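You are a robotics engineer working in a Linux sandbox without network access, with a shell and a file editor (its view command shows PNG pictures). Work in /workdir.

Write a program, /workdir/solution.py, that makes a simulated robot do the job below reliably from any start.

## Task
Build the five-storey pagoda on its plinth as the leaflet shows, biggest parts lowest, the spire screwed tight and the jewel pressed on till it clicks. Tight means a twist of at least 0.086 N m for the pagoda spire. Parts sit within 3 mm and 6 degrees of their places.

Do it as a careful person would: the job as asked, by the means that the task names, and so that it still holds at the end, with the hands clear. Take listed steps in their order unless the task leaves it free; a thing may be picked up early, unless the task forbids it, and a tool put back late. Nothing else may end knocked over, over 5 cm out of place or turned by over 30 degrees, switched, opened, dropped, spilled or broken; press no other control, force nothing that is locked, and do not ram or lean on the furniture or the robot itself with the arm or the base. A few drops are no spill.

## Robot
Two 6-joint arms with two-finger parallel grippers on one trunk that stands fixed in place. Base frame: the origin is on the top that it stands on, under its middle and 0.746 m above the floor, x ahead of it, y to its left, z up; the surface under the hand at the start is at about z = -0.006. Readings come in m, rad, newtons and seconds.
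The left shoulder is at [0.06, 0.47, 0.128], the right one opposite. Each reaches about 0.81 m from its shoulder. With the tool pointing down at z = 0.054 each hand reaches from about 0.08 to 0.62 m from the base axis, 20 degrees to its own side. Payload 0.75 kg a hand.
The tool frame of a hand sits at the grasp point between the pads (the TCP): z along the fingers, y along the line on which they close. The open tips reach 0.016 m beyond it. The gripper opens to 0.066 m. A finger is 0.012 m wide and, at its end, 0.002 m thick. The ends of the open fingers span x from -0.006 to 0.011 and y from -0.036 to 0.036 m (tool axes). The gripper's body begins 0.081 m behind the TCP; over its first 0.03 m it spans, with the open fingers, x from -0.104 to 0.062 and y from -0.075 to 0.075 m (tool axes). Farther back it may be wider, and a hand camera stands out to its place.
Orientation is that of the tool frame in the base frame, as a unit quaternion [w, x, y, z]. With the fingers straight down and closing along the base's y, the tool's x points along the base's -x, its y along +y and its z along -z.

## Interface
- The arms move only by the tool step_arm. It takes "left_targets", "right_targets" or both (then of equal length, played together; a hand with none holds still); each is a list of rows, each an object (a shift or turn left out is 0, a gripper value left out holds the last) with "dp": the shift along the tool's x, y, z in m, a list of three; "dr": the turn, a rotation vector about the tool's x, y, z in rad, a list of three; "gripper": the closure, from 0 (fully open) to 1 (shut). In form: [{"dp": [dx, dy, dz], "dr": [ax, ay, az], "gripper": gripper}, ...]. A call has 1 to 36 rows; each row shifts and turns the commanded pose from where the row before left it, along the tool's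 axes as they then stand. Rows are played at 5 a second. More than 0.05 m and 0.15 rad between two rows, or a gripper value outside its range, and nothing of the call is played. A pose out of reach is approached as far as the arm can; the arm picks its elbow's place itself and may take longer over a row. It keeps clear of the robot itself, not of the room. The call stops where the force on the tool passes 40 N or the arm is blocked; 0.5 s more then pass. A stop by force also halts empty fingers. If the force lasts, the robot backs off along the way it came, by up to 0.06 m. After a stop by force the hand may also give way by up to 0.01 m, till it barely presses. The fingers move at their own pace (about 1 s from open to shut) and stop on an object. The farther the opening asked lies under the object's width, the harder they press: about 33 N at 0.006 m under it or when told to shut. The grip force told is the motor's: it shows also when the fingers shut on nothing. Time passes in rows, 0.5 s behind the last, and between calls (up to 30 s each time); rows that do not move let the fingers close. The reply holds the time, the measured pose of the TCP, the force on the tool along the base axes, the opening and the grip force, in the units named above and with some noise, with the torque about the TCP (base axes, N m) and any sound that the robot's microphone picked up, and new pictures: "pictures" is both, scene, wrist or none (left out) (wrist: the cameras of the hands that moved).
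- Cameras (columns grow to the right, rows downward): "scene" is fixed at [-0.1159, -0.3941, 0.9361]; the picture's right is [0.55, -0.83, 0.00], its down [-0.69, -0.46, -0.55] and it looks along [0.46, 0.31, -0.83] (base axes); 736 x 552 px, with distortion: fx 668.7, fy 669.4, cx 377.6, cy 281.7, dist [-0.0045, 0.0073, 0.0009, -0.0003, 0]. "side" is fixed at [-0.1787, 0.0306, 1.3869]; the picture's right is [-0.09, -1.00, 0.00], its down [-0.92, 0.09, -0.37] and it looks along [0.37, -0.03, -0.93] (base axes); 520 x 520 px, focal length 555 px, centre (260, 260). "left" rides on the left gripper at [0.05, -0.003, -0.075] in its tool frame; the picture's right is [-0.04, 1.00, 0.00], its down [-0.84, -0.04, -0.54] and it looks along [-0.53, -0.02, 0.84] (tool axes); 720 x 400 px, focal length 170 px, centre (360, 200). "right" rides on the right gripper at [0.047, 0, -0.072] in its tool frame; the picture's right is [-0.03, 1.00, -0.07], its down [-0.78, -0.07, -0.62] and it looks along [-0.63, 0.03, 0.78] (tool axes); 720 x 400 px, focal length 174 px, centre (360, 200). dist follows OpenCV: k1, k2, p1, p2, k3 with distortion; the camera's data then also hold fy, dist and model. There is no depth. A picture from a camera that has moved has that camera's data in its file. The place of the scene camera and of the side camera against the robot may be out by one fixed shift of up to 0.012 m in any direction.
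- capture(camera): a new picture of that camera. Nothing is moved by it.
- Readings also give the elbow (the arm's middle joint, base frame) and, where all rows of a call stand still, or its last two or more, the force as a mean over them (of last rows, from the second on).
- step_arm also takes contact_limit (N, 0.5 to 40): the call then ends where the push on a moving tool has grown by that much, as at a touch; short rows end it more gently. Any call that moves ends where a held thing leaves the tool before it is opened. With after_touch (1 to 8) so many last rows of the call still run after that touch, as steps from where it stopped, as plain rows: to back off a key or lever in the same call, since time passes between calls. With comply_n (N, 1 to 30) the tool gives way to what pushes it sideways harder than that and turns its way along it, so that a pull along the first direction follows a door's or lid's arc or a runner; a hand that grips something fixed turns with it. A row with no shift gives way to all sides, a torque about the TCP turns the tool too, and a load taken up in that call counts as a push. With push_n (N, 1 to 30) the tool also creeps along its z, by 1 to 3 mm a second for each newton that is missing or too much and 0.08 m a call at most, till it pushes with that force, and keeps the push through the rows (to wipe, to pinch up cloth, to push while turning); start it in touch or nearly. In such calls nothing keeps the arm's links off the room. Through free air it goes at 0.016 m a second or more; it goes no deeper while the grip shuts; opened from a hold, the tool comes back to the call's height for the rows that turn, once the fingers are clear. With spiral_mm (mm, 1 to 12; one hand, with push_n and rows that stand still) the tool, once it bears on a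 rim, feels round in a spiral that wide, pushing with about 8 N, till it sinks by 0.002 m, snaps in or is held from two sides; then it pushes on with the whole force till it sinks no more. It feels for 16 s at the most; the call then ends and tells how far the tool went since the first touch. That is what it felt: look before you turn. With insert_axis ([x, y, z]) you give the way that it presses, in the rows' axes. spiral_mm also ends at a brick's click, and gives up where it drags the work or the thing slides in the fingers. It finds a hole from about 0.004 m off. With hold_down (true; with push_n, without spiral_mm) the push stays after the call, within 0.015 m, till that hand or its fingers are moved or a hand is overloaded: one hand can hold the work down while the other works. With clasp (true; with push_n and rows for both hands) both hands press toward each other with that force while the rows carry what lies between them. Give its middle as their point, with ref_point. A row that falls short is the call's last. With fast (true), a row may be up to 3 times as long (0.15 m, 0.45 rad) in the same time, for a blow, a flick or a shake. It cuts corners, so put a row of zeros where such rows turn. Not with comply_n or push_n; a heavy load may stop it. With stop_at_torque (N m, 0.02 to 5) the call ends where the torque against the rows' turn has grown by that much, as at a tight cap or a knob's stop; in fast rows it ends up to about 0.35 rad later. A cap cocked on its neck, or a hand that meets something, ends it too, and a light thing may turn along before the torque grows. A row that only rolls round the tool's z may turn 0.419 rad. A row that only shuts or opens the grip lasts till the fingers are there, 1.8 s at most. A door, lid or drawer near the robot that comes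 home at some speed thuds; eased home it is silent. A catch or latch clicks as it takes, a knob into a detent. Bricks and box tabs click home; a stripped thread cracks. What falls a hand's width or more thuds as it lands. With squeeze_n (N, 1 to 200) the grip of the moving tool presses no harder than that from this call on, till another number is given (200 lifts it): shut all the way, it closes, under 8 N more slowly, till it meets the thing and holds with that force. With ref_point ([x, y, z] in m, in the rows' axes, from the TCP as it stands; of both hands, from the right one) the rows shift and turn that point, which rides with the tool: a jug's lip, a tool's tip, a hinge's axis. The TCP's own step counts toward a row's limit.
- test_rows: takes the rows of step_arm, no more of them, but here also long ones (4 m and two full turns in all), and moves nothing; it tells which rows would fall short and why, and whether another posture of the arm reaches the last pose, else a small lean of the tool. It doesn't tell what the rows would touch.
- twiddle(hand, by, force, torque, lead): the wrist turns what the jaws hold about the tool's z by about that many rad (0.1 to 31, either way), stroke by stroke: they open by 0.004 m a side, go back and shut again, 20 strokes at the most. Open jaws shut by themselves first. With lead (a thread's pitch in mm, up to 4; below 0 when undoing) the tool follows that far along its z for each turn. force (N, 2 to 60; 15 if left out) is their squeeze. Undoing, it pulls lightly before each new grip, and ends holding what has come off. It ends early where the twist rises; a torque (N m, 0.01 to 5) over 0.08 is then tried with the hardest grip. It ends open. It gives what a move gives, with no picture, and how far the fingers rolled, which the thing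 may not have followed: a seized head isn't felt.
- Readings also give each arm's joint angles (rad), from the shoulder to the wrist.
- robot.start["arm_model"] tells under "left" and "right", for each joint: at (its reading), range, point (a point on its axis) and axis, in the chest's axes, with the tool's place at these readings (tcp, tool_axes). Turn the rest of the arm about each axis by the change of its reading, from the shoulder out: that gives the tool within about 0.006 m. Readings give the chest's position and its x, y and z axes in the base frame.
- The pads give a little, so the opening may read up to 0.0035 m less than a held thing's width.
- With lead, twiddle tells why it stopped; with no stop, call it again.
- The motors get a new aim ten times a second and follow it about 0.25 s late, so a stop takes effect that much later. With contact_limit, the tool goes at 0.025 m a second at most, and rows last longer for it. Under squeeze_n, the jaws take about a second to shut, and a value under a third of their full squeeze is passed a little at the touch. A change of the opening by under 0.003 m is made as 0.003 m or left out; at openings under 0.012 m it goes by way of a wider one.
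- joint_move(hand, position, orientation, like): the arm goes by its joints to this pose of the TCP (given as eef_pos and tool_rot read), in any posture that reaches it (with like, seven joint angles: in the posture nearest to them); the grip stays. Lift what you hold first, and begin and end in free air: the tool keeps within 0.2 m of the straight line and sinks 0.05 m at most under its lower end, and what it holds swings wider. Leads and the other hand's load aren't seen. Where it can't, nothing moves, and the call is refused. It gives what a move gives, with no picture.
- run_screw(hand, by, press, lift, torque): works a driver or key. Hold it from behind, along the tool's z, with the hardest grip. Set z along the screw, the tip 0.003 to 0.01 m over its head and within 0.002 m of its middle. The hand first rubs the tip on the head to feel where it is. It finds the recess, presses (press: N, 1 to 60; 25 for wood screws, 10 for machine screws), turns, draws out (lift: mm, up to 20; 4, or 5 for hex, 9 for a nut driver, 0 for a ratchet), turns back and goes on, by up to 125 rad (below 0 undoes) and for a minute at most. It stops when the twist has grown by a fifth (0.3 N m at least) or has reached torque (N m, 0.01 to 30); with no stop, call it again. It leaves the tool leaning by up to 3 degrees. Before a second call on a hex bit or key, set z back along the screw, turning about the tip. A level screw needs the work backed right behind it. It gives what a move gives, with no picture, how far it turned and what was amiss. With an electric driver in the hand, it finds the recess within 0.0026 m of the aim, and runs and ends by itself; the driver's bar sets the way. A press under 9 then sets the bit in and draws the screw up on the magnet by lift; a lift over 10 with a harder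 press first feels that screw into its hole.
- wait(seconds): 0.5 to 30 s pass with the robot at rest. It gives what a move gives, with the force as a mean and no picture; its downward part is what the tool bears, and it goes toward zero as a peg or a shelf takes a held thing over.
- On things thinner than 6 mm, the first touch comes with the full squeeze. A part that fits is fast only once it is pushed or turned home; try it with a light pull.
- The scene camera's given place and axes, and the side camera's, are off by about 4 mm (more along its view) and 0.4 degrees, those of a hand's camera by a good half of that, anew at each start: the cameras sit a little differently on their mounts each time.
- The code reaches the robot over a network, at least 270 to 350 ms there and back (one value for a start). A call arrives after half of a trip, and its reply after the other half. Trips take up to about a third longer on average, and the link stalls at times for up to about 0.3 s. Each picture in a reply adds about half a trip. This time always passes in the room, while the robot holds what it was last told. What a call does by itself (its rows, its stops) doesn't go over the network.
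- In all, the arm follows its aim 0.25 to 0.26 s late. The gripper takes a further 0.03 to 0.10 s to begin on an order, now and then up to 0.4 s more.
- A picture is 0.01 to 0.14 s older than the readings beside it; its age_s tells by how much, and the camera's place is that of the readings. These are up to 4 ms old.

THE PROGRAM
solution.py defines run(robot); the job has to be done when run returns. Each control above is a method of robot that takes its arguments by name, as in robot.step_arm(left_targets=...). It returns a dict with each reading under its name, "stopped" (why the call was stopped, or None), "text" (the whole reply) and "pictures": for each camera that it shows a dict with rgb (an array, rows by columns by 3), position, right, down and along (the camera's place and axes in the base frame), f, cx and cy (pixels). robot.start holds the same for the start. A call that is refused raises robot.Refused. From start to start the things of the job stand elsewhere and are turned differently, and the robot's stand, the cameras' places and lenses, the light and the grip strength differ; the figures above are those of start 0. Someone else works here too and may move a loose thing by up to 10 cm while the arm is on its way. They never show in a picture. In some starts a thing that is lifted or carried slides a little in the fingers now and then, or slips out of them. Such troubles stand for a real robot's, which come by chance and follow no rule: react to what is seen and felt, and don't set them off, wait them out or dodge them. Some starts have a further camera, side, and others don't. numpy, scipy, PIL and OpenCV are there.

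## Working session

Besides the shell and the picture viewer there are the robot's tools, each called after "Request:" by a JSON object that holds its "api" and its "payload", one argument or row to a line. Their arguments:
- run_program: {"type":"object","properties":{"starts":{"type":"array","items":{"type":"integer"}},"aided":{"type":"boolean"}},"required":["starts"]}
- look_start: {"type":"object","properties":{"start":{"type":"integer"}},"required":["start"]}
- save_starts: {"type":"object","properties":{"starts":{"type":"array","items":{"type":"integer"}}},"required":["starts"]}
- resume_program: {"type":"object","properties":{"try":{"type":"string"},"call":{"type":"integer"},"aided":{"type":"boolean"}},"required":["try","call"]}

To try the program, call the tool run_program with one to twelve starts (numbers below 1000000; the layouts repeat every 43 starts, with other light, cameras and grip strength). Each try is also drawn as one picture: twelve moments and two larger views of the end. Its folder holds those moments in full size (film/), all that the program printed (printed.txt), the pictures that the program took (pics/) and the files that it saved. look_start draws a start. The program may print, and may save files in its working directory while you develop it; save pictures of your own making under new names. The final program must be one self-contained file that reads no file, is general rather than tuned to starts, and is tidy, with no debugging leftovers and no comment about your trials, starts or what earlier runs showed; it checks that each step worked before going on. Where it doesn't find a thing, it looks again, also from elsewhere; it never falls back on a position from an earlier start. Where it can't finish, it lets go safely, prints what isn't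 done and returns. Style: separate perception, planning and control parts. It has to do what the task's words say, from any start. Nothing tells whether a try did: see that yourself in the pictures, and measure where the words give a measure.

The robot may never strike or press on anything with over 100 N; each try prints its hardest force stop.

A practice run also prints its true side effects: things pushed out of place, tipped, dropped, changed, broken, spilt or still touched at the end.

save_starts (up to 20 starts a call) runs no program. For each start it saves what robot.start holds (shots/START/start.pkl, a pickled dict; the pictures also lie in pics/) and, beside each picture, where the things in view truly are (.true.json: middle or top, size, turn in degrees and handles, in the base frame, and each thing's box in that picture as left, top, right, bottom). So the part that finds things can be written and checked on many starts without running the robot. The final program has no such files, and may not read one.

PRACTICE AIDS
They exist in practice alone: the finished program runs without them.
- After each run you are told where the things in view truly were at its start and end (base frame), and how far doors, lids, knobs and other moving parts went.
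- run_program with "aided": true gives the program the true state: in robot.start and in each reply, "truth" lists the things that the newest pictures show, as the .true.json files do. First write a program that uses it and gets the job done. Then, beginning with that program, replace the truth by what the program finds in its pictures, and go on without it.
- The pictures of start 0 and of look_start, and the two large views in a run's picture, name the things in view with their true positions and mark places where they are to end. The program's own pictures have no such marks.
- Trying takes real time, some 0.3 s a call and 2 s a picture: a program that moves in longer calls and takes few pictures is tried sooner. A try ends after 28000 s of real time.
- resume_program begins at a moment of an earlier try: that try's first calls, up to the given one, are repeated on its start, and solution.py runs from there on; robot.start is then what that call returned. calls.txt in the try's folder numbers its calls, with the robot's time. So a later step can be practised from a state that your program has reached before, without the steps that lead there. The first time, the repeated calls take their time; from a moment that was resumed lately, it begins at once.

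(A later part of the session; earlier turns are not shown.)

```bash
cd /workdir && cat src/35_sight.py src/40_plan.py src/50_control.py
```

```text
# ======================================================================================================
# Perception: following and finding the parts in the hand cameras' pictures
# ======================================================================================================

FINGER_COLOUR, STONE_COLOUR = np.array([30.4, 28.7, 26.8]), np.array([146.0, 146.0, 146.0])
WORK_ZONE = np.array([[-0.14, -0.62], [0.68, 0.62]])
GOOD_FIT = 0.6


def lattice(count):
    """Points that fill the square from -1 to 1."""
    return np.array(list(itertools.product(np.linspace(-1, 1, count), repeat=2)))


def resting_poses(part):
    """The ways in which a part can lie on a level surface, with its middle over the origin."""
    if part.round:
        turns = [np.eye(3)] + [turn(Z * yaw * DEG) @ turn(Y * np.pi / 2) for yaw in range(0, 360, 15)]
    else:
        turns = [turn(Z * yaw * DEG) for yaw in range(0, 90, 10)]
    return [frame(rotation, [*-(rotation @ part.shape.middle)[:2], -(part.shape.points @ rotation[2]).min()])
            for rotation in turns]


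class Sight:
    """One picture of a hand camera, read against the estimate as it stands."""

    def __init__(self, estimate, hand, picture):
        self.estimate, self.hand, self.picture = estimate, hand, picture
        self.seen = {}

    def things(self, but=()):
        """What stands in front of the camera, as (shape, pose) in its axes."""
        estimate, back = self.estimate, inverse(self.estimate.camera(self.hand))
        return ([(make_fingers(estimate.gaps[hand]), back @ estimate.tool(hand)) for hand in HANDS]
                + [(shape, back @ pose) for shape, pose in estimate.fixtures.values()]
                + [(part.shape, back @ estimate.pose(part) @ estimate.sized)
                   for part in estimate.known() if part not in but])

    def colours_of(self, material):
        pixels = (lattice(120) + 1) / 2 * (self.picture.size - 1)
        shown = (self.picture.cast(self.things(), pixels)[1] == material).reshape(120, 120)
        return self.picture.colours(pixels.reshape(120, 120, 2))[binary_erosion(shown)]

    def fit_fingers(self):
        """Learns from the fingers' outline how the camera sits on the hand."""
        estimate, key = self.estimate, (self.hand, "mount")
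        slopes = -adjoint(estimate.values[key]) @ estimate.filter.select(key)
        fit = self.picture.fit(make_fingers(estimate.gaps[self.hand]), inverse(estimate.values[key]),
                               2 * estimate.filter.doubt(slopes) + spread(0.5, 0.05))
        if fit and fit.quality > GOOD_FIT:
            estimate.filter.update(slopes, *estimate.weigh(fit, slopes, spread(0.3, 0.2))[:2])

    def fit(self, part, start, doubt, others):
        fit = self.picture.fit(part.shape, start, doubt, others, self.estimate.scale)
        return fit if fit and fit.quality > GOOD_FIT and fit.count > (20 if part is JEWEL else 45) else None

    def absorb(self, part, fit, may_have_moved=True):
        """Feeds the filter with a fit. A fit far off the estimate is dropped, or shows a move."""
        estimate = self.estimate
        expected, slopes = estimate.sighting(self.hand, part)
        gap = inverse(expected) @ fit.pose
        back = adjoint(frame(gap[:3, :3]))
        information = back @ fit.information @ back.T
        fit = fit._replace(information=information, pull=back @ fit.pull + information @ untwist(gap))
        to_camera = inverse(fit.pose)[:3, 3]
        blur = (0.1 * MM + 0.0012 * norm(to_camera)) * (1.5 if part.round else 1)
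        lean = blur / part.shape.radius / DEG
        about_middle = adjoint(shift(part.shape.middle))
        noise = about_middle @ spread(blur / MM, [lean, lean, 90 if part.round else lean]) @ about_middle.T
        noise[:3, :3] += np.outer(to_camera, to_camera) * (blur / part.shape.radius) ** 2
        information, pull, surprise = estimate.weigh(fit, slopes, noise)
        if surprise > 30:
            if fit.quality < 0.7 or not may_have_moved:
                return
            estimate.unsettle(part)
            slopes = estimate.sighting(self.hand, part)[1]
        estimate.filter.update(slopes, information, pull)
        self.seen[part] = fit.quality, surprise

    def follow(self, part, may_have_moved):
        """Looks for a part where it is expected."""
        expected, slopes = self.estimate.sighting(self.hand, part)
        middle = apply(expected, part.shape.middle)
        if (norm(middle) > min(0.45, 0.1 + 10 * part.shape.radius)
                or not self.picture.contains(self.picture.project(middle))):
            return
        others, about_middle = self.things([part]), adjoint(shift(part.shape.middle))
        for slack in [spread(0.7, 1.5), spread(4, 10)][:1 + may_have_moved]:
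            doubt = 2 * self.estimate.filter.doubt(slopes) + about_middle @ slack @ about_middle.T
            fit = self.fit(part, expected, doubt, others)
            if fit:
                self.absorb(part, fit, may_have_moved)
                return

    def follow_all(self, focus=()):
        eye = self.estimate.camera(self.hand)[:3, 3]
        for part in sorted(self.estimate.known(),
                           key=lambda part: norm(self.estimate.pose(part)[:3, 3] - eye) / part.shape.radius):
            self.follow(part, part in focus)

    def floor_map(self, height, but=(), cell=0.003):
        """The picture laid onto a level plane under the camera: places, and their likeness to each material.
        The likeness is zero where a known thing is in the way."""
        camera = self.estimate.camera(self.hand)
        radius = min(0.3, 1.3 * (camera[2, 3] - height))
        count = int(2 * radius / cell)
        flat = camera[:2, 3] + lattice(count) * radius
        places = np.c_[flat, np.full(len(flat), height)]
        pixels = self.picture.project(apply(inverse(camera), places))
        free = (self.picture.contains(pixels, 2) & (norm(flat - camera[:2, 3], axis=1) < radius)
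                & ((flat > WORK_ZONE[0]) & (flat < WORK_ZONE[1])).all(1))
        free[free] = np.isinf(self.picture.cast(self.things(but), pixels[free])[0])
        free = binary_erosion(free.reshape(count, count))
        suits = likeness(self.picture.colours(pixels.reshape(count, count, 2)), self.picture.table_warmth)
        return places.reshape(count, count, 3), suits * free[..., None]

    def spots(self, kind, but=()):
        """Places that look like a part of this kind and that no known thing explains, best first."""
        table = self.estimate.table
        places, suits = self.floor_map(table + (0.01 if kind in ("spire", "jewel") else 0.025), but)
        if kind == "plinth":
            stone = 1.4 * gaussian_filter(suits[..., STONE], 9) - 0.9 * gaussian_filter(suits[..., STONE], 3)
            response, least = stone * gaussian_filter(suits[..., WOOD], 3), 0.08
        elif kind in ("spire", "jewel"):
            response, least = gaussian_filter(suits[..., BRASS], 5 if kind == "spire" else 1.5), 0.12
        else:
            response, least = gaussian_filter(suits[..., RED], 5), 0.12
        peaks = (response == maximum_filter(response, 9)) & (response > least)
        return places[peaks][np.argsort(-response[peaks])][:8]

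    def match(self, part, pose, others, reach):
        """Slides a part's silhouette over the picture to where its colours suit best: (score, pose there)."""
        picture, back = self.picture, inverse(self.estimate.camera(self.hand))
        seen = back @ pose @ self.estimate.sized
        corners = picture.project(apply(seen, part.bulk.points))
        pixels = corners.min(0) + (lattice(24) + 1) / 2 * np.ptp(corners, axis=0)
        material = picture.cast([(part.shape, seen)], pixels)[1]
        shown = (material != ROOM) & picture.contains(pixels) & np.isinf(picture.cast(others, pixels)[0])
        slides = np.c_[lattice(15), np.zeros(225)] * reach
        middles = picture.project(apply(back, apply(pose, part.shape.middle) + slides))
        suits = picture.suits_at(pixels[shown] + (middles - middles[112])[:, None], material[shown])
        weights = np.where(np.isin(material[shown], (TILE, STONE)), 0.25, 1)
        scores = (suits - 0.4) @ weights * np.prod(np.ptp(corners, axis=0))
        return scores.max(), shift(slides[scores.argmax()]) @ pose

    def recognise(self, spot, parts, but=()):
        """Which of the parts lies at a spot: (part, fit), or None."""
        estimate, others = self.estimate, self.things(but)
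        camera, camera_slopes = estimate.pose_and_slopes((self.hand, "mount"))
        level, findings = estimate.table + (0 if parts == [PLINTH] else 0.005), []
        for part in parts:
            matches = [(0, shift([*spot[:2], level]) @ pose) for pose in resting_poses(part)]
            for reach, kept in (0.032 if part is SPIRE else 0.012, 8), (0.004, 6 if part is JEWEL else 2):
                matches = sorted((self.match(part, pose, others[:2], reach) for _, pose in matches),
                                 key=lambda entry: -entry[0])[:kept]
            for score, pose in matches:
                start, back = inverse(camera) @ pose, adjoint(frame(pose[:3, :3].T, part.shape.middle))
                doubt = (back @ spread(4, [4, 4, 10]) @ back.T
                         + estimate.filter.doubt(adjoint(inverse(start)) @ camera_slopes) / 4)
                fit = self.fit(part, start, doubt, others) if score > 0 else None
                if fit:
                    found = camera @ fit.pose
                    lowest = apply(found @ estimate.sized, part.shape.points)[:, 2].min()
                    foot = (lowest + found[2, 3]) / 2 if found[2, 2] > 0.9 else lowest
                    leeway = 0.004 + np.sqrt(np.trace(doubt[:3, :3]) - 3 * 0.004 ** 2)
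                    findings.append((fit.count * (fit.quality - 0.5), (foot - level) / leeway, part, fit))
        if not findings:
            return None
        kind = max(findings, key=lambda entry: entry[0])[2].kind
        _, off, part, fit = max((entry for entry in findings if entry[2].kind == kind),
                                key=lambda entry: entry[3].quality - 0.03 * entry[1] ** 2)
        return (part, fit) if abs(off) < 3 and fit.quality > 0.7 else None

    def search(self, parts, afresh=False):
        """Looks for loose parts, all of one look, at the spots that nothing explains yet.
        With `afresh` their present places explain nothing either."""
        estimate = self.estimate
        for spot in self.spots(parts[0].kind, parts if afresh else ()):
            wanted = [part for part in parts if part not in self.seen]
            finding = wanted and self.recognise(spot, wanted, wanted if afresh else ())
            if finding:
                part, fit = finding
                found = estimate.camera(self.hand) @ fit.pose
                if any(norm(estimate.middle(other) - apply(found, part.shape.middle)) < 0.015 for other in self.seen):
                    continue
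                if part is PLINTH and part in estimate.values:
                    yaw = heading((inverse(found) @ estimate.pose(part))[:, 0])
                    fit = self.fit(part, fit.pose @ spin(Z * (yaw - wrap(yaw, np.pi / 2))), spread(1, 1),
                                   self.things([part]))
                else:
                    estimate.locate(part, found)
                if fit:
                    self.absorb(part, fit)

    def leaflet_votes(self, stands):
        """How well the picture suits the leaflet at each stand (x, y, yaw): paper inside its rim, none outside."""
        across, up = np.linspace(-0.19, 0.19, 8), np.linspace(0.15, 0.9, 4)
        marks = np.array(box(across, (0.04, 0.3), (1,)) + box((-0.195, 0.195), up, (1,))
                         + box(across, (-0.06,), (-1,)) + box((-0.23, 0.23), up - 0.1, (-1,)))
        flat = stands[:, :2] @ [[1], [1j]] + np.exp(1j * stands[:, 2:]) * (0.186 * marks[:, 1] + 1j * marks[:, 0])
        heights = self.estimate.table + 0.265 * marks[:, 1].clip(0) + 0 * flat.real
        seen = apply(inverse(self.estimate.camera(self.hand)), np.stack([flat.real, flat.imag, heights], -1))
        pixels = self.picture.project(seen)
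        shown = self.picture.contains(pixels) * (1 - self.picture.suits_at(pixels, ROBOT))
        return (shown * (self.picture.suits_at(pixels, PAPER) - 0.45)) @ marks[:, 2]
# ======================================================================================================
# Planning: clearances, routes and grips
# ======================================================================================================

FULL_GAP = 0.066
JOINT_LEVERS = np.array([0.5, 0.5, 0.45, 0.3, 0.3, 0.25])  # turn a joint's angle into a length of way
TWIST_LEVERS = np.array([1, 1, 1, 0.15, 0.15, 0.15])
TIP_CORNERS = np.array([[-0.001, 0, 0.0165], [0.009, 0, 0.0165]])
GAZE = unit(np.array([-0.12, 0, 1]))  # from a hand camera to the middle of what the fingers leave open
PALM = Shape([(box((-45, 64), (-79, 79), (-150, -78)), ROBOT), (box((-125, -45), (-45, 45), (-160, -76)), ROBOT)])


def leeway(side_mm, up_mm, tilt_deg, yaw_deg):
    return np.array([side_mm * MM, side_mm * MM, up_mm * MM, tilt_deg * DEG, tilt_deg * DEG, yaw_deg * DEG])


def pointing(yaw, tilt=0.0):
    """The tool's axes with the fingers down, then tilted toward the heading `yaw`, away from the camera."""
    return turn(Z * yaw) @ turn(Y * (np.pi - tilt))


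@functools.lru_cache(maxsize=64)
def skin(shape):
    """Points all over a shape."""
    spacing = np.clip(shape.radius / 10, 0.004, 0.02)
    points = [np.linspace(a, b, int(norm(b - a) / spacing) + 2) for a, b, _ in shape.edges]
    lines = [np.arange(low, high, 1.5 * spacing) for low, high in zip(shape.points.min(0), shape.points.max(0))]
    grid = np.array(box(*lines))
    return np.vstack([*points, grid[np.abs(shape.distance(grid) + spacing / 2) < spacing / 2]])


class Surroundings:
    """What one arm has to keep clear of, as a cloud of points over the table."""

    def __init__(self, estimate, hand, but=()):
        self.estimate, self.hand, self.link = estimate, hand, estimate.links[hand]
        other = HANDS[hand == "left"]
        elbow, _, wrist, _ = estimate.links[other].chain(estimate.joints[other])[1][2:]
        things = [*estimate.fixtures.values(), (PALM, estimate.tool(other)),
                  (make_fingers(FULL_GAP), estimate.tool(other))]
        things += [(part.bulk, estimate.pose(part) @ estimate.sized) for part in estimate.known()
                   if part not in but and estimate.holders.get(part) != hand]
        self.cloud = np.vstack([apply(pose, skin(shape)) for shape, pose in things] + [np.linspace(elbow, wrist, 20)])

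    def reach(self, tool):
        """Joint angles for a pose of the tool, well inside the arm's range, or None."""
        joints = self.estimate.joints_for(self.hand, tool)
        low = np.maximum(self.link.limits[:, 0] + 0.1, [-2.2, -1.3, 0.5, -2.4, 0.25, -9])
        high = np.minimum(self.link.limits[:, 1] - 0.1, [2.2, 9, 2.8, 2.4, 9, 9])
        return joints if joints is not None and ((joints > low) & (joints < high)).all() else None

    def clearance(self, joints, gap, load=None):
        """The least distance to anything of the arm, its fingers and a load, given as (part, pose in the hand)."""
        estimate = self.estimate
        tool, pivots, _ = self.link.chain(joints + estimate.values[self.hand, "offset"])
        tool = twist(estimate.values[self.hand, "base"]) @ tool
        bodies = [(PALM, tool), (make_fingers(round(gap, 3)), tool)]
        if load:
            bodies.append((load[0].bulk, tool @ load[1] @ estimate.sized))
        least = min(0.04, apply(tool, PALM.points)[:, 2].min() - estimate.table - 0.008)
        for shape, pose in bodies:
            near = self.cloud[norm(self.cloud - apply(pose, shape.middle), axis=1) < shape.radius + 0.04]
            if len(near):
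                least = min(least, shape.distance(apply(np.linalg.inv(pose), near)).min())
        for first, last in (pivots[2], pivots[4]), (pivots[4], apply(tool, -0.14 * Z)):
            near = self.cloud[self.cloud[:, 2] > min(first[2], last[2]) - 0.08] - first
            along = np.clip(near @ unit(last - first), 0, norm(last - first))
            least = norm(near - along[:, None] * unit(last - first), axis=1).min(initial=least + 0.04) - 0.04
        return least

    def route(self, goal, gap, load=None):
        """Joint angles to pass on the way to `goal`: the shortest clear way of a few, else the clearest."""
        start = self.estimate.joints[self.hand]
        ends = self.clearance(start, gap, load), self.clearance(goal, gap, load)
        paths = [np.array([start, *out, *back[::-1], goal])
                 for out in self.escapes(start) for back in self.escapes(goal)]
        best = -np.inf, None
        for path in sorted(paths, key=lambda path: norm(np.diff(path, axis=0) * JOINT_LEVERS, axis=1).sum()):
            marks = np.r_[0, np.cumsum(norm(np.diff(path, axis=0) * JOINT_LEVERS, axis=1) + 1e-9)]
            spare = np.inf
            for gone in np.arange(0.01, marks[-1], 0.02):
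                wanted = min(0.025, ends[0] + 0.1 * gone - 0.003, ends[1] + 0.1 * (marks[-1] - gone) - 0.003)
                joints = np.array([np.interp(gone, marks, column) for column in path.T])
                lowest = self.link.forward(joints)[2, 3] - self.estimate.table - 0.04
                over_table = lowest + max(0, 0.06 - 0.5 * min(gone, marks[-1] - gone)) - (0.04 if load else 0)
                spare = min(spare, self.clearance(joints, gap, load) - wanted, over_table)
                if spare < best[0]:
                    break
            best = max(best, (spare, path[1:]), key=lambda entry: entry[0])
            if spare > 0:
                break
        return best[1] if best[0] > -0.015 else None

    def escapes(self, joints):
        """Ways out of a posture: none, straight up, and up and then back toward the shoulder."""
        tool, ways = self.estimate.tool(self.hand, joints), [[]]
        inward = unit((self.link.shoulder - tool[:3, 3]) * [1, 1, 0])
        for up, back in itertools.product((0.02, 0.06, 0.12, 0.2, 0.3), (0, 0.06, 0.15, -0.1)):
            way = [self.reach(shift(Z * min(up, 0.04)) @ tool), self.reach(shift(Z * up + inward * back) @ tool)]
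            if way[1] is not None:
                ways.append([stop for stop in way if stop is not None])
        return ways

    def viewpoint(self, target, distance, yaw, tilt, lowest=0.11):
        """Joint angles from which the camera sees a target, as near to the given yaw and tilt as can be."""
        eye = self.estimate.values[self.hand, "mount"][:3, 3]
        changes = sorted(box(range(-180, 180, 15), range(-30, 70, 10)), key=lambda c: abs(c[0]) + 2 * abs(c[1]))
        for more_yaw, more_tilt in np.array(changes) * DEG:
            tool = frame(pointing(yaw + more_yaw, tilt + more_tilt), target) @ shift(-eye - distance * GAZE)
            joints = self.reach(tool) if tool[2, 3] > self.estimate.table + lowest else None
            if joints is not None and self.clearance(joints, FULL_GAP) > 0.02:
                return joints
        return None


def grip_on(part, scale, yaw, tilt):
    """The tool's pose in a part's axes when the pads take its `hold` stretch as low down as they can."""
    grip = frame(pointing(yaw, tilt)) @ shift(-np.array([0.003, 0, 0.013 if part.kind == "roof" else 0.006]))
    spare = 0.5 * MM if part.kind == "roof" else 3 * MM
    return shift(Z * (part.hold_low * scale + spare - apply(grip, TIP_CORNERS)[:, 2].min())) @ grip
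# ======================================================================================================
# Control
# ======================================================================================================

class Arm:
    """Drives one arm. Rows move a commanded pose, which each joint follows only across a band of slack."""

    HALF_SLACK = np.array([3.2, 10, 4.5, 1.5, 2, 2]) * 1e-3
    ROW_LIMITS = 0.049, 0.149
    SHIFT_SCATTER, TURN_SCATTER = 0.3 * MM, 3e-3  # of where a call lands; the second only if its rows turn

    def __init__(self, robot, estimate, hand):
        self.robot, self.estimate, self.hand = robot, estimate, hand
        self.link = estimate.links[hand]
        self.command = self.link.forward(self.joints)
        self.slack = self.HALF_SLACK.copy()
        self.slack_cov = np.array([np.diag([0.01, 0.25 * half]) ** 2 for half in self.slack])  # middle, half width
        self.random = np.random.default_rng(0)

    @property
    def joints(self):
        return self.estimate.joints[self.hand]

    @property
    def tool(self):
        return self.estimate.tool(self.hand)

    @property
    def gap(self):
        return self.estimate.gaps[self.hand]

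    def call(self, rows, **options):
        reply = self.robot.step_arm(**{f"{self.hand}_targets": rows}, **options)
        self.estimate.read(reply)
        reply["cut short"] = bool(reply["stopped"]) or "out of reach" in reply["text"]
        if reply["cut short"]:
            self.anchor()
        return reply

    def anchor(self):
        """After a call that was cut short, the command stands about where the arm does."""
        self.command = self.link.forward(self.joints)
        self.slack_cov[:, 0, 0] = 0.01 ** 2

    def lead(self):
        """How far the command is ahead of each joint, and the joints' answer to a twist of the tool."""
        pose, slopes = self.link.jacobian(self.joints)
        answer = np.linalg.inv(slopes)
        return answer @ untwist(inverse(pose) @ self.command), answer

    def play(self, poses, free=True, **options):
        """Commands a list of poses, one for each row. A move through free air teaches the slack."""
        before, rows = self.joints, []
        for pose in poses:
            count = int(max(norm(untwist(inverse(self.command) @ pose).reshape(2, 3), axis=1) / self.ROW_LIMITS)) + 1
            for left in range(count, 0, -1):
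                step = (untwist(inverse(self.command) @ pose) / left).round(4)
                self.command = self.command @ twist(step)
                rows.append({"dp": step[:3].tolist(), "dr": step[3:].tolist()})
        for first in range(0, len(rows), 36):
            reply = self.call(rows[first:first + 36], **options)
            if reply["cut short"]:
                return reply
        if free:
            self.learn(self.joints - before, free, any(any(row["dr"]) for row in rows))
        return reply

    def learn(self, moved, ways, turned):
        """A joint that was dragged has come to rest at the trailing edge of its band."""
        lead, answer = self.lead()
        if ways is True:
            ways = np.where(np.abs(moved) > 0.0012, np.sign(moved), np.sign(lead) * (np.abs(lead) > self.slack))
        scatter = (answer ** 2 @ np.repeat([self.SHIFT_SCATTER, self.TURN_SCATTER * turned], 3) ** 2) + 0.0005 ** 2
        self.slack_cov += np.diag([0.004, 0.001]) ** 2 * min(1, moved @ moved + 0.01)
        middles = np.zeros(6)
        for i in np.flatnonzero(ways):
            slope = np.array([-1, ways[i]])
            gain = self.slack_cov[i] @ slope / (slope @ self.slack_cov[i] @ slope + scatter[i])
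            middles[i], growth = gain * (lead[i] - ways[i] * self.slack[i])
            self.slack[i] = np.clip(self.slack[i] + growth, 0.3 * self.HALF_SLACK[i], 2 * self.HALF_SLACK[i])
            self.slack_cov[i] -= np.outer(gain, slope @ self.slack_cov[i])
        self.command = self.command @ twist(np.linalg.solve(answer, middles))

    def follow(self, path, pace, free=True, **options):
        """Goes through a list of joint angles at about `pace` metres a row, easing in and out."""
        before = self.joints
        path = np.array([before, *path])
        marks = np.r_[0, np.cumsum(norm(np.diff(path, axis=0) * JOINT_LEVERS, axis=1) + 1e-9)]
        shares = np.linspace(0, 1, int(marks[-1] / pace) + 3)[1:]
        reached = marks[-1] * (shares - 0.1 * np.sin(2 * np.pi * shares))
        targets = np.array([np.interp(reached, marks, column) for column in path.T]).T
        changes = np.diff(np.vstack([before, targets]), axis=0)
        ways = np.sign(changes) * (np.ptp(path, axis=0) > 0.0015)
        return self.play([self.link.forward(aim) for aim in targets + ways * self.slack],
                         free and tuple(ways[-1]), **options)

    def glide(self, goal, pace, **options):
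        """Takes the tool along a straight line, as far as the arm reaches."""
        start = self.tool
        count = int(norm(untwist(inverse(start) @ goal) * TWIST_LEVERS) / 0.01) + 1
        path = (self.estimate.joints_for(self.hand, between(start, goal, (i + 1) / count)) for i in range(count))
        return self.follow(list(itertools.takewhile(lambda joints: joints is not None, path)) or [self.joints],
                           pace, **options)

    def miss(self, goal, carried):
        """How far a frame that rides on the tool is from where the goal would put it, along the base axes."""
        now = self.tool @ carried
        return adjoint(frame(now[:3, :3])) @ untwist(inverse(now) @ goal @ carried)

    def nudge(self, goal, carried, leeway, free=True):
        """One small shift without a turn: the one that the slack model expects to land nearest to the goal."""
        lead, answer = self.lead()
        miss = self.miss(goal, carried) / leeway
        slopes = (adjoint(frame((self.tool @ carried)[:3, :3]) @ inverse(carried)) @ np.linalg.inv(answer)
                  / leeway[:, None])
        chance = self.random.normal(size=(12, 15))
        chance = np.vstack([chance, -chance])
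        bands = np.einsum("jab,njb->nja", np.linalg.cholesky(self.slack_cov), chance[:, 3:].reshape(-1, 6, 2))
        lead = lead + bands[..., 0] + chance[:, :3] * self.SHIFT_SCATTER @ answer[:, :3].T
        slack, best = np.abs(self.slack + bands[..., 1]), np.zeros((1, 3))
        for width in 0.008, 0.003, 0.001, 0.0004:
            steps = (best + width * self.random.normal(size=(1000 // len(best), *best.shape))).reshape(-1, 3)
            leads = lead + (steps @ answer[:, :3].T)[:, None]
            left = miss - (leads - np.clip(leads, -slack, slack)) @ slopes.T
            best = steps[np.argsort((left ** 2).mean((1, 2)) + 200 * (steps ** 2).sum(1))[:10]]
        return self.play([self.command @ shift(best[0] * share) for share in (0.6, 1)], free)

    def settle(self, goal, leeway, carried=np.eye(4), tries=8):
        """Corrects until a frame that rides on the tool is within `leeway` (a twist in base axes)."""
        for _ in range(tries):
            miss = self.miss(goal, carried) / leeway
            if max(norm(miss[:3]), norm(miss[3:])) < 1:
                return True
            if norm(miss[3:]) < 1:
                self.nudge(goal, carried, leeway)
            else:
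                self.glide(goal, 0.005)
        return False

    def open_to(self, gap, **options):
        return self.call([{"gripper": float(np.clip(1 - gap / FULL_GAP, 0, 1))}], **options)
```

```bash
cd /workdir && cat dev/job0.py dev/rig.py dev/du.py dev/pk.py; echo ------; cat solution.py
```

```text
from rig import *
class Job:
    def __init__(s,robot):
        s.robot=robot; s.estimate=E=Estimate(robot.start); s.arms={h:Arm(robot,E,h) for h in HANDS}; s.gains={}; s.warm={h:.5 for h in HANDS}; s.shots=[]
        s.stands=np.array(box(np.arange(.3,.72,.012),np.arange(-.3,.3,.02),np.arange(-30,31,4)*DEG)); s.votes=np.zeros(len(s.stands))
        for h in HANDS:
            f=Sight(E,h,Picture(robot.start['pictures'][h])).colours_of(FINGER); s.gains[h]=FINGER_COLOUR/f[f.sum(1)<np.percentile(f.sum(1),60)].mean(0)
    def say(s,*a): print(' ',*a,file=s.robot.f,flush=True); print(s.robot.n,*a,file=open('say.txt','a'))
    def look(s,h,focus=(),follow=True):
        r=s.arms[h].call([{}],pictures='wrist'); S=Sight(s.estimate,h,Picture(r['pictures'][h],s.gains[h],s.warm[h]))
        pickle.dump((s.estimate,h,r['pictures'][h],s.gains[h],s.warm[h],focus),open('v%03d.pk'%s.robot.n,'wb'))
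        if follow: S.follow_all(focus); s.say('look',h[0],' '.join('%s:%d/%d'%(short(p),q*10,c) for p,(q,c) in S.seen.items()))
        cv2.imwrite('v%03d.png'%s.robot.n,draw(S.picture,S.things(),2)[:560,:,::-1])
        return S
    def load(s,h): return next(((p,s.estimate.values[p]) for p,k in s.estimate.holders.items() if k==h),None)
    def travel(s,h,q):
        A=s.arms[h]; path=Surroundings(s.estimate,h).route(q,A.gap,s.load(h)); r=A.follow(path,0.018 if s.load(h) else 0.022); assert not r['cut short']
    def park(s,h):
        L=s.estimate.links[h]; s.travel(h,L.solve(frame(pointing(0),L.shoulder+[.24,0,.14])))
    def radial(s,h,p): return heading(p-s.estimate.links[h].shoulder)
    def view(s,h,target,dist,yaw,tilt,lowest=.11,**k):
        q=Surroundings(s.estimate,h).viewpoint(np.array(target),dist,yaw,tilt,lowest); s.travel(h,q); return s.look(h,**k)
    def vote(s,S):
        s.votes+=S.leaflet_votes(s.stands); x,y,a=s.stands[s.votes.argmax()]; s.estimate.fixtures['leaflet']=LEAFLET,frame(turn(Z*a),[x,y,s.estimate.table]); s.say('leaflet',x+.096*np.cos(a),y+.096*np.sin(a),a/DEG-90,s.votes.max())
    def survey(s):
        E=s.estimate
        for h in HANDS: s.park(h)
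        for h,sg in (('left',1),('right',-1)):
            for x in (.28,.18,.38):
                S=s.view(h,[x,sg*.08,0],.3,0,10*DEG,follow=False); S.fit_fingers(); S.search([PLINTH],True)
                if PLINTH in S.seen: break
            s.gains[h]=s.gains[h]*(lambda c:c/c.mean()**.6)(STONE_COLOUR/np.median(S.colours_of(STONE),0))
            for yaw,tilt,d in ((-50,15,.2),(50,15,.2),(0,40,.26)):
                p=E.middle(PLINTH); S=s.view(h,p,d,s.radial(h,p)+yaw*DEG,tilt*DEG); S.fit_fingers()
                if PLINTH not in S.seen: S.search([PLINTH],True)
                s.votes+=S.leaflet_votes(s.stands)
            for x in (.24,.08,.38,.5):
                S=s.view(h,[x,sg*.28,0],.29,0,0); s.vote(S)
                for g in (STOREYS+ROOFS,[SPIRE],[JEWEL]):
                    if any(p not in E.values for p in g) and (g[0] is not JEWEL or SPIRE in E.values): S.search(g)
            s.park(h)
        s.report()
    def report(s,parts=None):
        E=s.estimate; s.say('scale %.3f'%E.scale,*['%s%s %.1f/%d;'%(short(p),((E.middle(p)-s.robot.T[tname(p)]['centre'])*1000).round(1),angle(E.pose(p)[:3,2],Z)/DEG,s.robot.T[tname(p)]['tilt']) for p in parts or E.known() if tname(p) in s.robot.T])
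    def seat(s,k):
        E=s.estimate; b=E.tower[-1]; P=E.pose(b); return frame(turn(Z*(heading(P[:,0])+k*np.pi/2)),apply(P,Z*b.seat*E.scale))
    def plan(s,part,tilts=(0,15,30,45)):
        E=s.estimate; best=[]
        for h in HANDS:
            U=Surroundings(E,h,[part]); V=Surroundings(E,h,[part]+E.tower)
            for t,j,k in box(tilts,range(4),range(4)):
                g=grip_on(part,E.scale,j*np.pi/2,t*DEG); a=E.pose(part)@g; b=s.seat(k)@g; qs=[U.reach(x) for x in (a,shift(Z*.05)@a,b,shift(Z*.045)@b)]
                if any(q is None for q in qs): continue
                c=min(U.clearance(qs[0],min(.066,part.hold_width+.014)),V.clearance(qs[2],.066))
                if c>.003: best.append((t/30+sum(abs(q[3])*.3+abs(q[5])*.2 for q in qs)/4+.003/c,h,g,k,t))
        return min(best,key=lambda b:b[0])[1:]
    def pick(s,part,h,g,squeeze=200):
        E=s.estimate; A=s.arms[h]; A.open_to(min(.066,part.hold_width*E.scale+.016))
        s.travel(h,E.joints_for(h,shift(Z*.05)@E.pose(part)@g)); S=s.look(h,[part]); assert part in S.seen
        up=shift(Z*.014); A.glide(up@E.pose(part)@g,.008); A.settle(up@E.pose(part)@g,leeway(1.5,3,1,1),tries=3); s.look(h,[part])
        A.glide(shift(Z*.002)@E.pose(part)@g,.004); ok=A.settle(E.pose(part)@g,leeway(1,1,1.2,1.5),tries=5); s.say('at grip',ok,A.miss(E.pose(part)@g,np.eye(4))*1000)
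        ih=inverse(A.tool)@E.pose(part); r=A.open_to(0,squeeze_n=squeeze); s.say('gap',A.gap*1000,part.hold_width*E.scale*1000,r[h+'_grip_force'])
        d=untwist(ih@g); d[[1,3,5]]=0; ih=twist(d)@inverse(g); B=adjoint(g); E.attach(part,h,ih,B@spread([.5,.3,.5],[1,1.5,.7])@B.T)
        A.glide(shift(Z*.05)@A.tool,.006); s.look(h,[part]); s.say('in hand',untwist(E.values[part]@g)*1000,d*1000,A.gap*1000); s.report([part])
    def place(s,part,h,k,off=(0,0,0)):
        E=s.estimate; A=s.arms[h]; b=E.tower[-1]; peg=max(apply(E.pose(p),Z*p.height*E.scale)[2] for p in E.tower)-s.seat(k)[2,3]
        goal=lambda z,o=np.zeros(3): shift(Z*z+o+np.array(off)*MM)@s.seat(k)@inverse(E.values[part])
        away=-unit(goal(0)[:3,0]*[1,1,0])
        for d in (part.width/2+.01,.02,0):
            q=Surroundings(E,h).reach(goal(peg+.02,away*d))
            if q is not None: break
        s.travel(h,q); s.look(h,[part,b])
        A.glide(goal(peg+.012),.008); A.glide(goal(peg+.005),.004); A.settle(goal(peg+.004),leeway(1,2,.6,.6),E.values[part],5); s.look(h,[part])
        s.lower(h,part,goal,peg)
        A.open_to(min(.066,A.gap+.012)); E.shake_tower(); E.stack(part,frame(turn(Z*k*np.pi/2),Z*b.seat*E.scale),spread(.3,.5))
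        A.glide(shift(Z*.045)@A.tool,.006); s.look(h,[part]); s.report([part,PLINTH]); s.say(*[(s.robot.T[tname(p)]['centre'],s.robot.T[tname(p)]['yaw']) for p in (PLINTH,part)])
    def lower(s,h,part,goal,peg):
        E=s.estimate; A=s.arms[h]; miss=lambda: -A.miss(goal(0),E.values[part])
        lw=leeway(.5,1.5,.9,.9); ok=A.settle(goal(peg+.002),lw,E.values[part],5); s.say('hover',ok,miss()*1000,'peg',peg*1000); s.report([part,E.tower[-1]])
        f0=s.robot.last[h+'_ft_force'][2]; offs=[np.zeros(3)]*2+[turn(Z*a*DEG)@X*r*MM for r in (1.3,2.4) for a in range(0,360,60)]; o=0
        for i in range(30):
            z=miss()[2]; inn=z<peg-.004
            r=A.nudge(goal(max(-.0015,z-(.006 if inn else .002)),offs[o]),E.values[part],leeway(.5,.8,1.2,1.2),free=bool(z>peg+.001)); m=miss(); f=r[h+'_ft_force'][2]-f0; s.say('down',o,m*1000,r[h+'_ft_force'])
            if m[2]<0 or (f>2 and m[2]<.002): break
            if f>1.8 and z-m[2]<.0007: o=min(o+1,len(offs)-1)
        s.look(h,[part]); s.report([part,E.tower[-1]]); s.say('miss',miss()*1000)
    def rgrip(s,part,height,tilt,depth): return shift(Z*height*s.estimate.scale)@frame(pointing(0,tilt))@shift(-np.array([.004,0,depth]))
    def level(s,part):
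        P=s.estimate.pose(part); y=unit(cross(Z,P[:3,2])); return frame(np.c_[cross(y,P[:3,2]),y,P[:3,2]],P[:3,3])
KK=np.array([85,300,230,85,200,20.])
def press(A,goal,carried,dF):
    pose,Jc=A.link.jacobian(A.joints); B=adjoint(frame((A.tool@carried)[:3,:3])@inverse(carried))@Jc
    m=A.miss(goal,carried)*[1,1,0,1,1,1]; c=A.link.solve(A.command); c2=c+.8*np.linalg.solve(B,m)-B[2]*dF/KK
    return A.play([A.link.forward(c+(c2-c)*u) for u in (.5,1)],False),c2-A.joints,B[2]
import sys,os,pickle,time; sys.path[:0]=['/workdir/dev']
from du import *
class Proxy:
    "counts calls, keeps truth"
    def __init__(s,robot): s.r=robot; s.start=robot.start; s.Refused=robot.Refused; s.n=0; s.T={t['name']:t for t in robot.start.get('truth',[])}; s.f=open('trace.txt','a')
    def __getstate__(s): return dict(n=s.n,T=s.T)
    def __setstate__(s,d): s.__dict__.update(d)
    def __getattr__(s,k):
        if k.startswith('_') or k=='r': raise AttributeError(k)
        def f(**kw):
            t0=time.time(); r=getattr(s.r,k)(**kw); t1=time.time(); tt='[%.1f+%.1f]'%(t0-s.__dict__.get('t',t0),t1-t0); s.t=t1; s.n+=1; s.T.update({t['name']:t for t in r.get('truth',[])}); s.last=r
            ex={a:b for a,b in r.items() if not a.startswith(('left_','right_','chest')) and 'joints allow' not in a and a not in ('text','truth','pictures','time_s') and b is not None}
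            h=kw.get('hand') or ('left' if 'left_targets' in kw else 'right')
            print(s.n,tt,r.get('time_s'),k[:4],h[0],len(kw.get(h+'_targets',[])),{a:b for a,b in kw.items() if 'targets' not in a},*[r.get(h+x) for x in ('_eef_pos','_ft_force','_wrist_torque','_finger_gap','_grip_force')],ex,file=s.f,flush=True); s.ex=ex
            return r
        return f
def keep(name,px,*obj): pickle.dump((px,obj),open(name+'.ck','wb')); print('CK',name,px.n)
def restore(path,robot):
    px,obj=pickle.load(open('/workdir/runs/'+path+'.ck','rb')); n,T=px.n,px.T; px.__init__(robot); px.n=n; px.T={**T,**px.T}; return (px,*obj)
import sys,os; os.environ['OMP_NUM_THREADS']=os.environ['OPENBLAS_NUM_THREADS']='1'; sys.path[:0]=['/workdir','/workdir/dev']
from lib import *; import lib
from tools_sheet import load,truth,save,grid,zoom,rd,crop
import pickle,time,glob
np.set_printoptions(precision=2,suppress=True,linewidth=200)
def tname(p): return {'plinth':'pagoda plinth','spire':'pagoda spire','jewel':'spire jewel'}.get(p.name) or p.name.replace(' ',' pagoda ')
BY={p.name:p for p in PARTS}
def draw(pic,things,z=2,only=None,cols=None):
    im=zoom(np.clip(pic.rgb,0,255).astype(np.uint8),z)
    for i,(s,M) in enumerate(things):
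        if only is not None and i not in only: continue
        o=pic.outline(s,M,things[:i]+things[i+1:],3/z)
        u=np.round((pic.project(apply(M,o.points))+0.5)*z-0.5).astype(int)
        im[u[:,1],u[:,0]]=cols[i] if cols else (0,255,0)
    return im
def campose(p): return frame_of_axes([p['right'],p['down'],p['along']],p['position'])
def tpose(t,part,s):
    R=turn(Z*t['yaw']*DEG); return frame(R,np.array(t['centre'])-[0,0,part.height*s/2])
def short(p): return p.kind[:2]+(str((STOREYS+ROOFS).index(p)%5) if p.kind in('storey','roof') else '')
def shot(S,p,size=220,pose=None):
    E=S.estimate; M=(inverse(E.camera(S.hand))@E.pose(p) if pose is None else pose)@E.sized; pic=S.picture
    u=pic.project(apply(M,p.shape.points)); c=(u.min(0)+u.max(0))/2; w=min(400,np.ptp(u,axis=0).max()*1.3+10); z=size/w
    im=cv2.warpAffine(np.clip(pic.rgb,0,255).astype(np.uint8),np.c_[np.eye(2)*z,size/2-c*z],(size,size),flags=cv2.INTER_CUBIC)
    o=pic.outline(p.shape,M,S.things([p]),4/z); v=np.clip(((pic.project(apply(M,o.points))-c)*z+size/2).round().astype(int),0,size-1); im[v[:,1],v[:,0]]=(0,255,0)
    cv2.putText(im,short(p)+' %.2f/%d'%S.seen.get(p,(0,0)),(2,12),0,.45,(255,255,0)); return im
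import copyreg
def _part(n): return BY[n]
copyreg.pickle(Part,lambda p:(_part,(p.name,)))
from du import *
def pk(run,n):
    E,h,sh,g,w,f=pickle.load(open(glob.glob('/workdir/runs/%s*/v%03d.pk'%(run,n))[0],'rb')); return Sight(E,h,Picture(sh,g,w)),f
------
import sys; sys.path.insert(0,'/workdir/dev')
from job0 import *
def run(robot):
    px,s,g,y0=restore('019_start0/top',robot); E=s.estimate; h='right'; A=s.arms[h]; part=JEWEL; b=SPIRE
    A.open_to(.066); L=s.arms["left"]; L.glide(L.tool@shift(-Z*.1+X*.08),.04); A.anchor(); A.glide(A.tool@shift(X*.06),.02)
    s.view(h,[.208,-.383,.01],.2,0,0,lowest=.07).search([JEWEL],True)
    for yaw in (40,):
        p=E.middle(part); s.view(h,p,.14,s.radial(h,p)+yaw*DEG,15*DEG,lowest=.06,focus=[part]); s.report([part])
    def P(): return shift(E.middle(part)-part.shape.middle)
    U=Surroundings(E,h,[part]); V=Surroundings(E,h,[part]+E.tower); best=[]
    for t,j,k in box((-30,-40),np.arange(0,4,1/6),np.arange(0,4,1/6)):
        g=s.rgrip(part,.008,t*DEG,.011); a=P()@spin(Z*j*np.pi/2)@g; c=s.seat(k)@g
        qs=[U.reach(x) for x in (a,shift(Z*.05)@a,c,shift(Z*.03)@c)]
        if any(q is None for q in qs): continue
        c=min(U.clearance(qs[0],.035),V.clearance(qs[2],.066))
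        if c>.003: best.append((sum(abs(q[3])*.3+abs(q[5])*.2 for q in qs)/4+.003/c+.1*abs(qs[0][5]-qs[2][5]),t,j,k))
    s.say(np.array(sorted(best)[:5])); _,t,j,k=min(best); g=s.rgrip(part,.008,t*DEG,.011); at=lambda z=0: shift(Z*z)@P()@spin(Z*j*np.pi/2)@g
    A.open_to(.028); s.travel(h,E.joints_for(h,at(.05))); s.look(h,[part]); A.glide(at(.016),.008); s.look(h,[part]); s.report([part])
    A.glide(at(.002),.004); ok=A.settle(at(),leeway(.7,.7,1.2,1.5),tries=5); s.say('at grip',ok,A.miss(at(),np.eye(4))*1000); ih=inverse(A.tool)@P(); ih[1,3]=0
    r=A.open_to(0,squeeze_n=200); s.say('gap',A.gap*1000); E.attach(part,h,ih,spread(.7,1.5))
    A.glide(shift(Z*.05)@A.tool,.01); s.look(h,[part]); s.say('in hand',untwist(g@E.values[part])*1000,A.gap*1000); s.report([part])
    goal=lambda z,o=np.zeros(3): shift(Z*z+o)@s.seat(k)@inverse(E.values[part]); away=-unit(goal(0)[:3,0]*[1,1,0])
    s.travel(h,E.joints_for(h,goal(.02,away*.02))); s.look(h,[part,b]); s.say('in hand',untwist(g@E.values[part])*1000); s.report([part,b])
    A.glide(goal(.012),.005); A.settle(goal(.010),leeway(.5,1.5,.8,.8),E.values[part],5); s.look(h,[part]); s.report([part,b]); s.look('left',follow=False)
    keep('hover',px,s,k); D=[]
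    for z in (7,5,3,1,-1):
        r=A.nudge(goal(z*MM),E.values[part],leeway(.5,.8,1.2,1.2),free=False); m=-A.miss(goal(0),E.values[part])*1000; s.say('down',z,m,r[h+'_ft_force'],px.ex)
        if m[2]>z+2.5: break
    s.look('left',follow=False); s.report([part,b]); s.say(px.T['spire jewel'],px.T['pagoda spire'])
    tt=lambda: [px.T[tname(p)]['foot_top_z'] for p in (ROOFS[4],SPIRE,JEWEL)]
    for n in (0,2,4,7):
        for i in range(n):
            r,lead,Bz=press(A,goal(0),E.values[part],2); s.say('press',-A.miss(goal(0),E.values[part])*1000,r[h+'_ft_force'],A.gap,lead*1000,px.ex)
        if n: s.look('left',follow=False); s.say('pressed',tt())
        r=A.glide(goal(.005),.004,free=False); s.look('left',follow=False); s.say('PULL',-A.miss(goal(0),E.values[part])*1000,r[h+'_ft_force'],tt())
        r=A.glide(goal(.0005),.004,free=False); s.say('back',-A.miss(goal(0),E.values[part])*1000,r[h+'_ft_force'],px.ex)
    A.open_to(.04); s.look('left',follow=False); s.say(tt())
```

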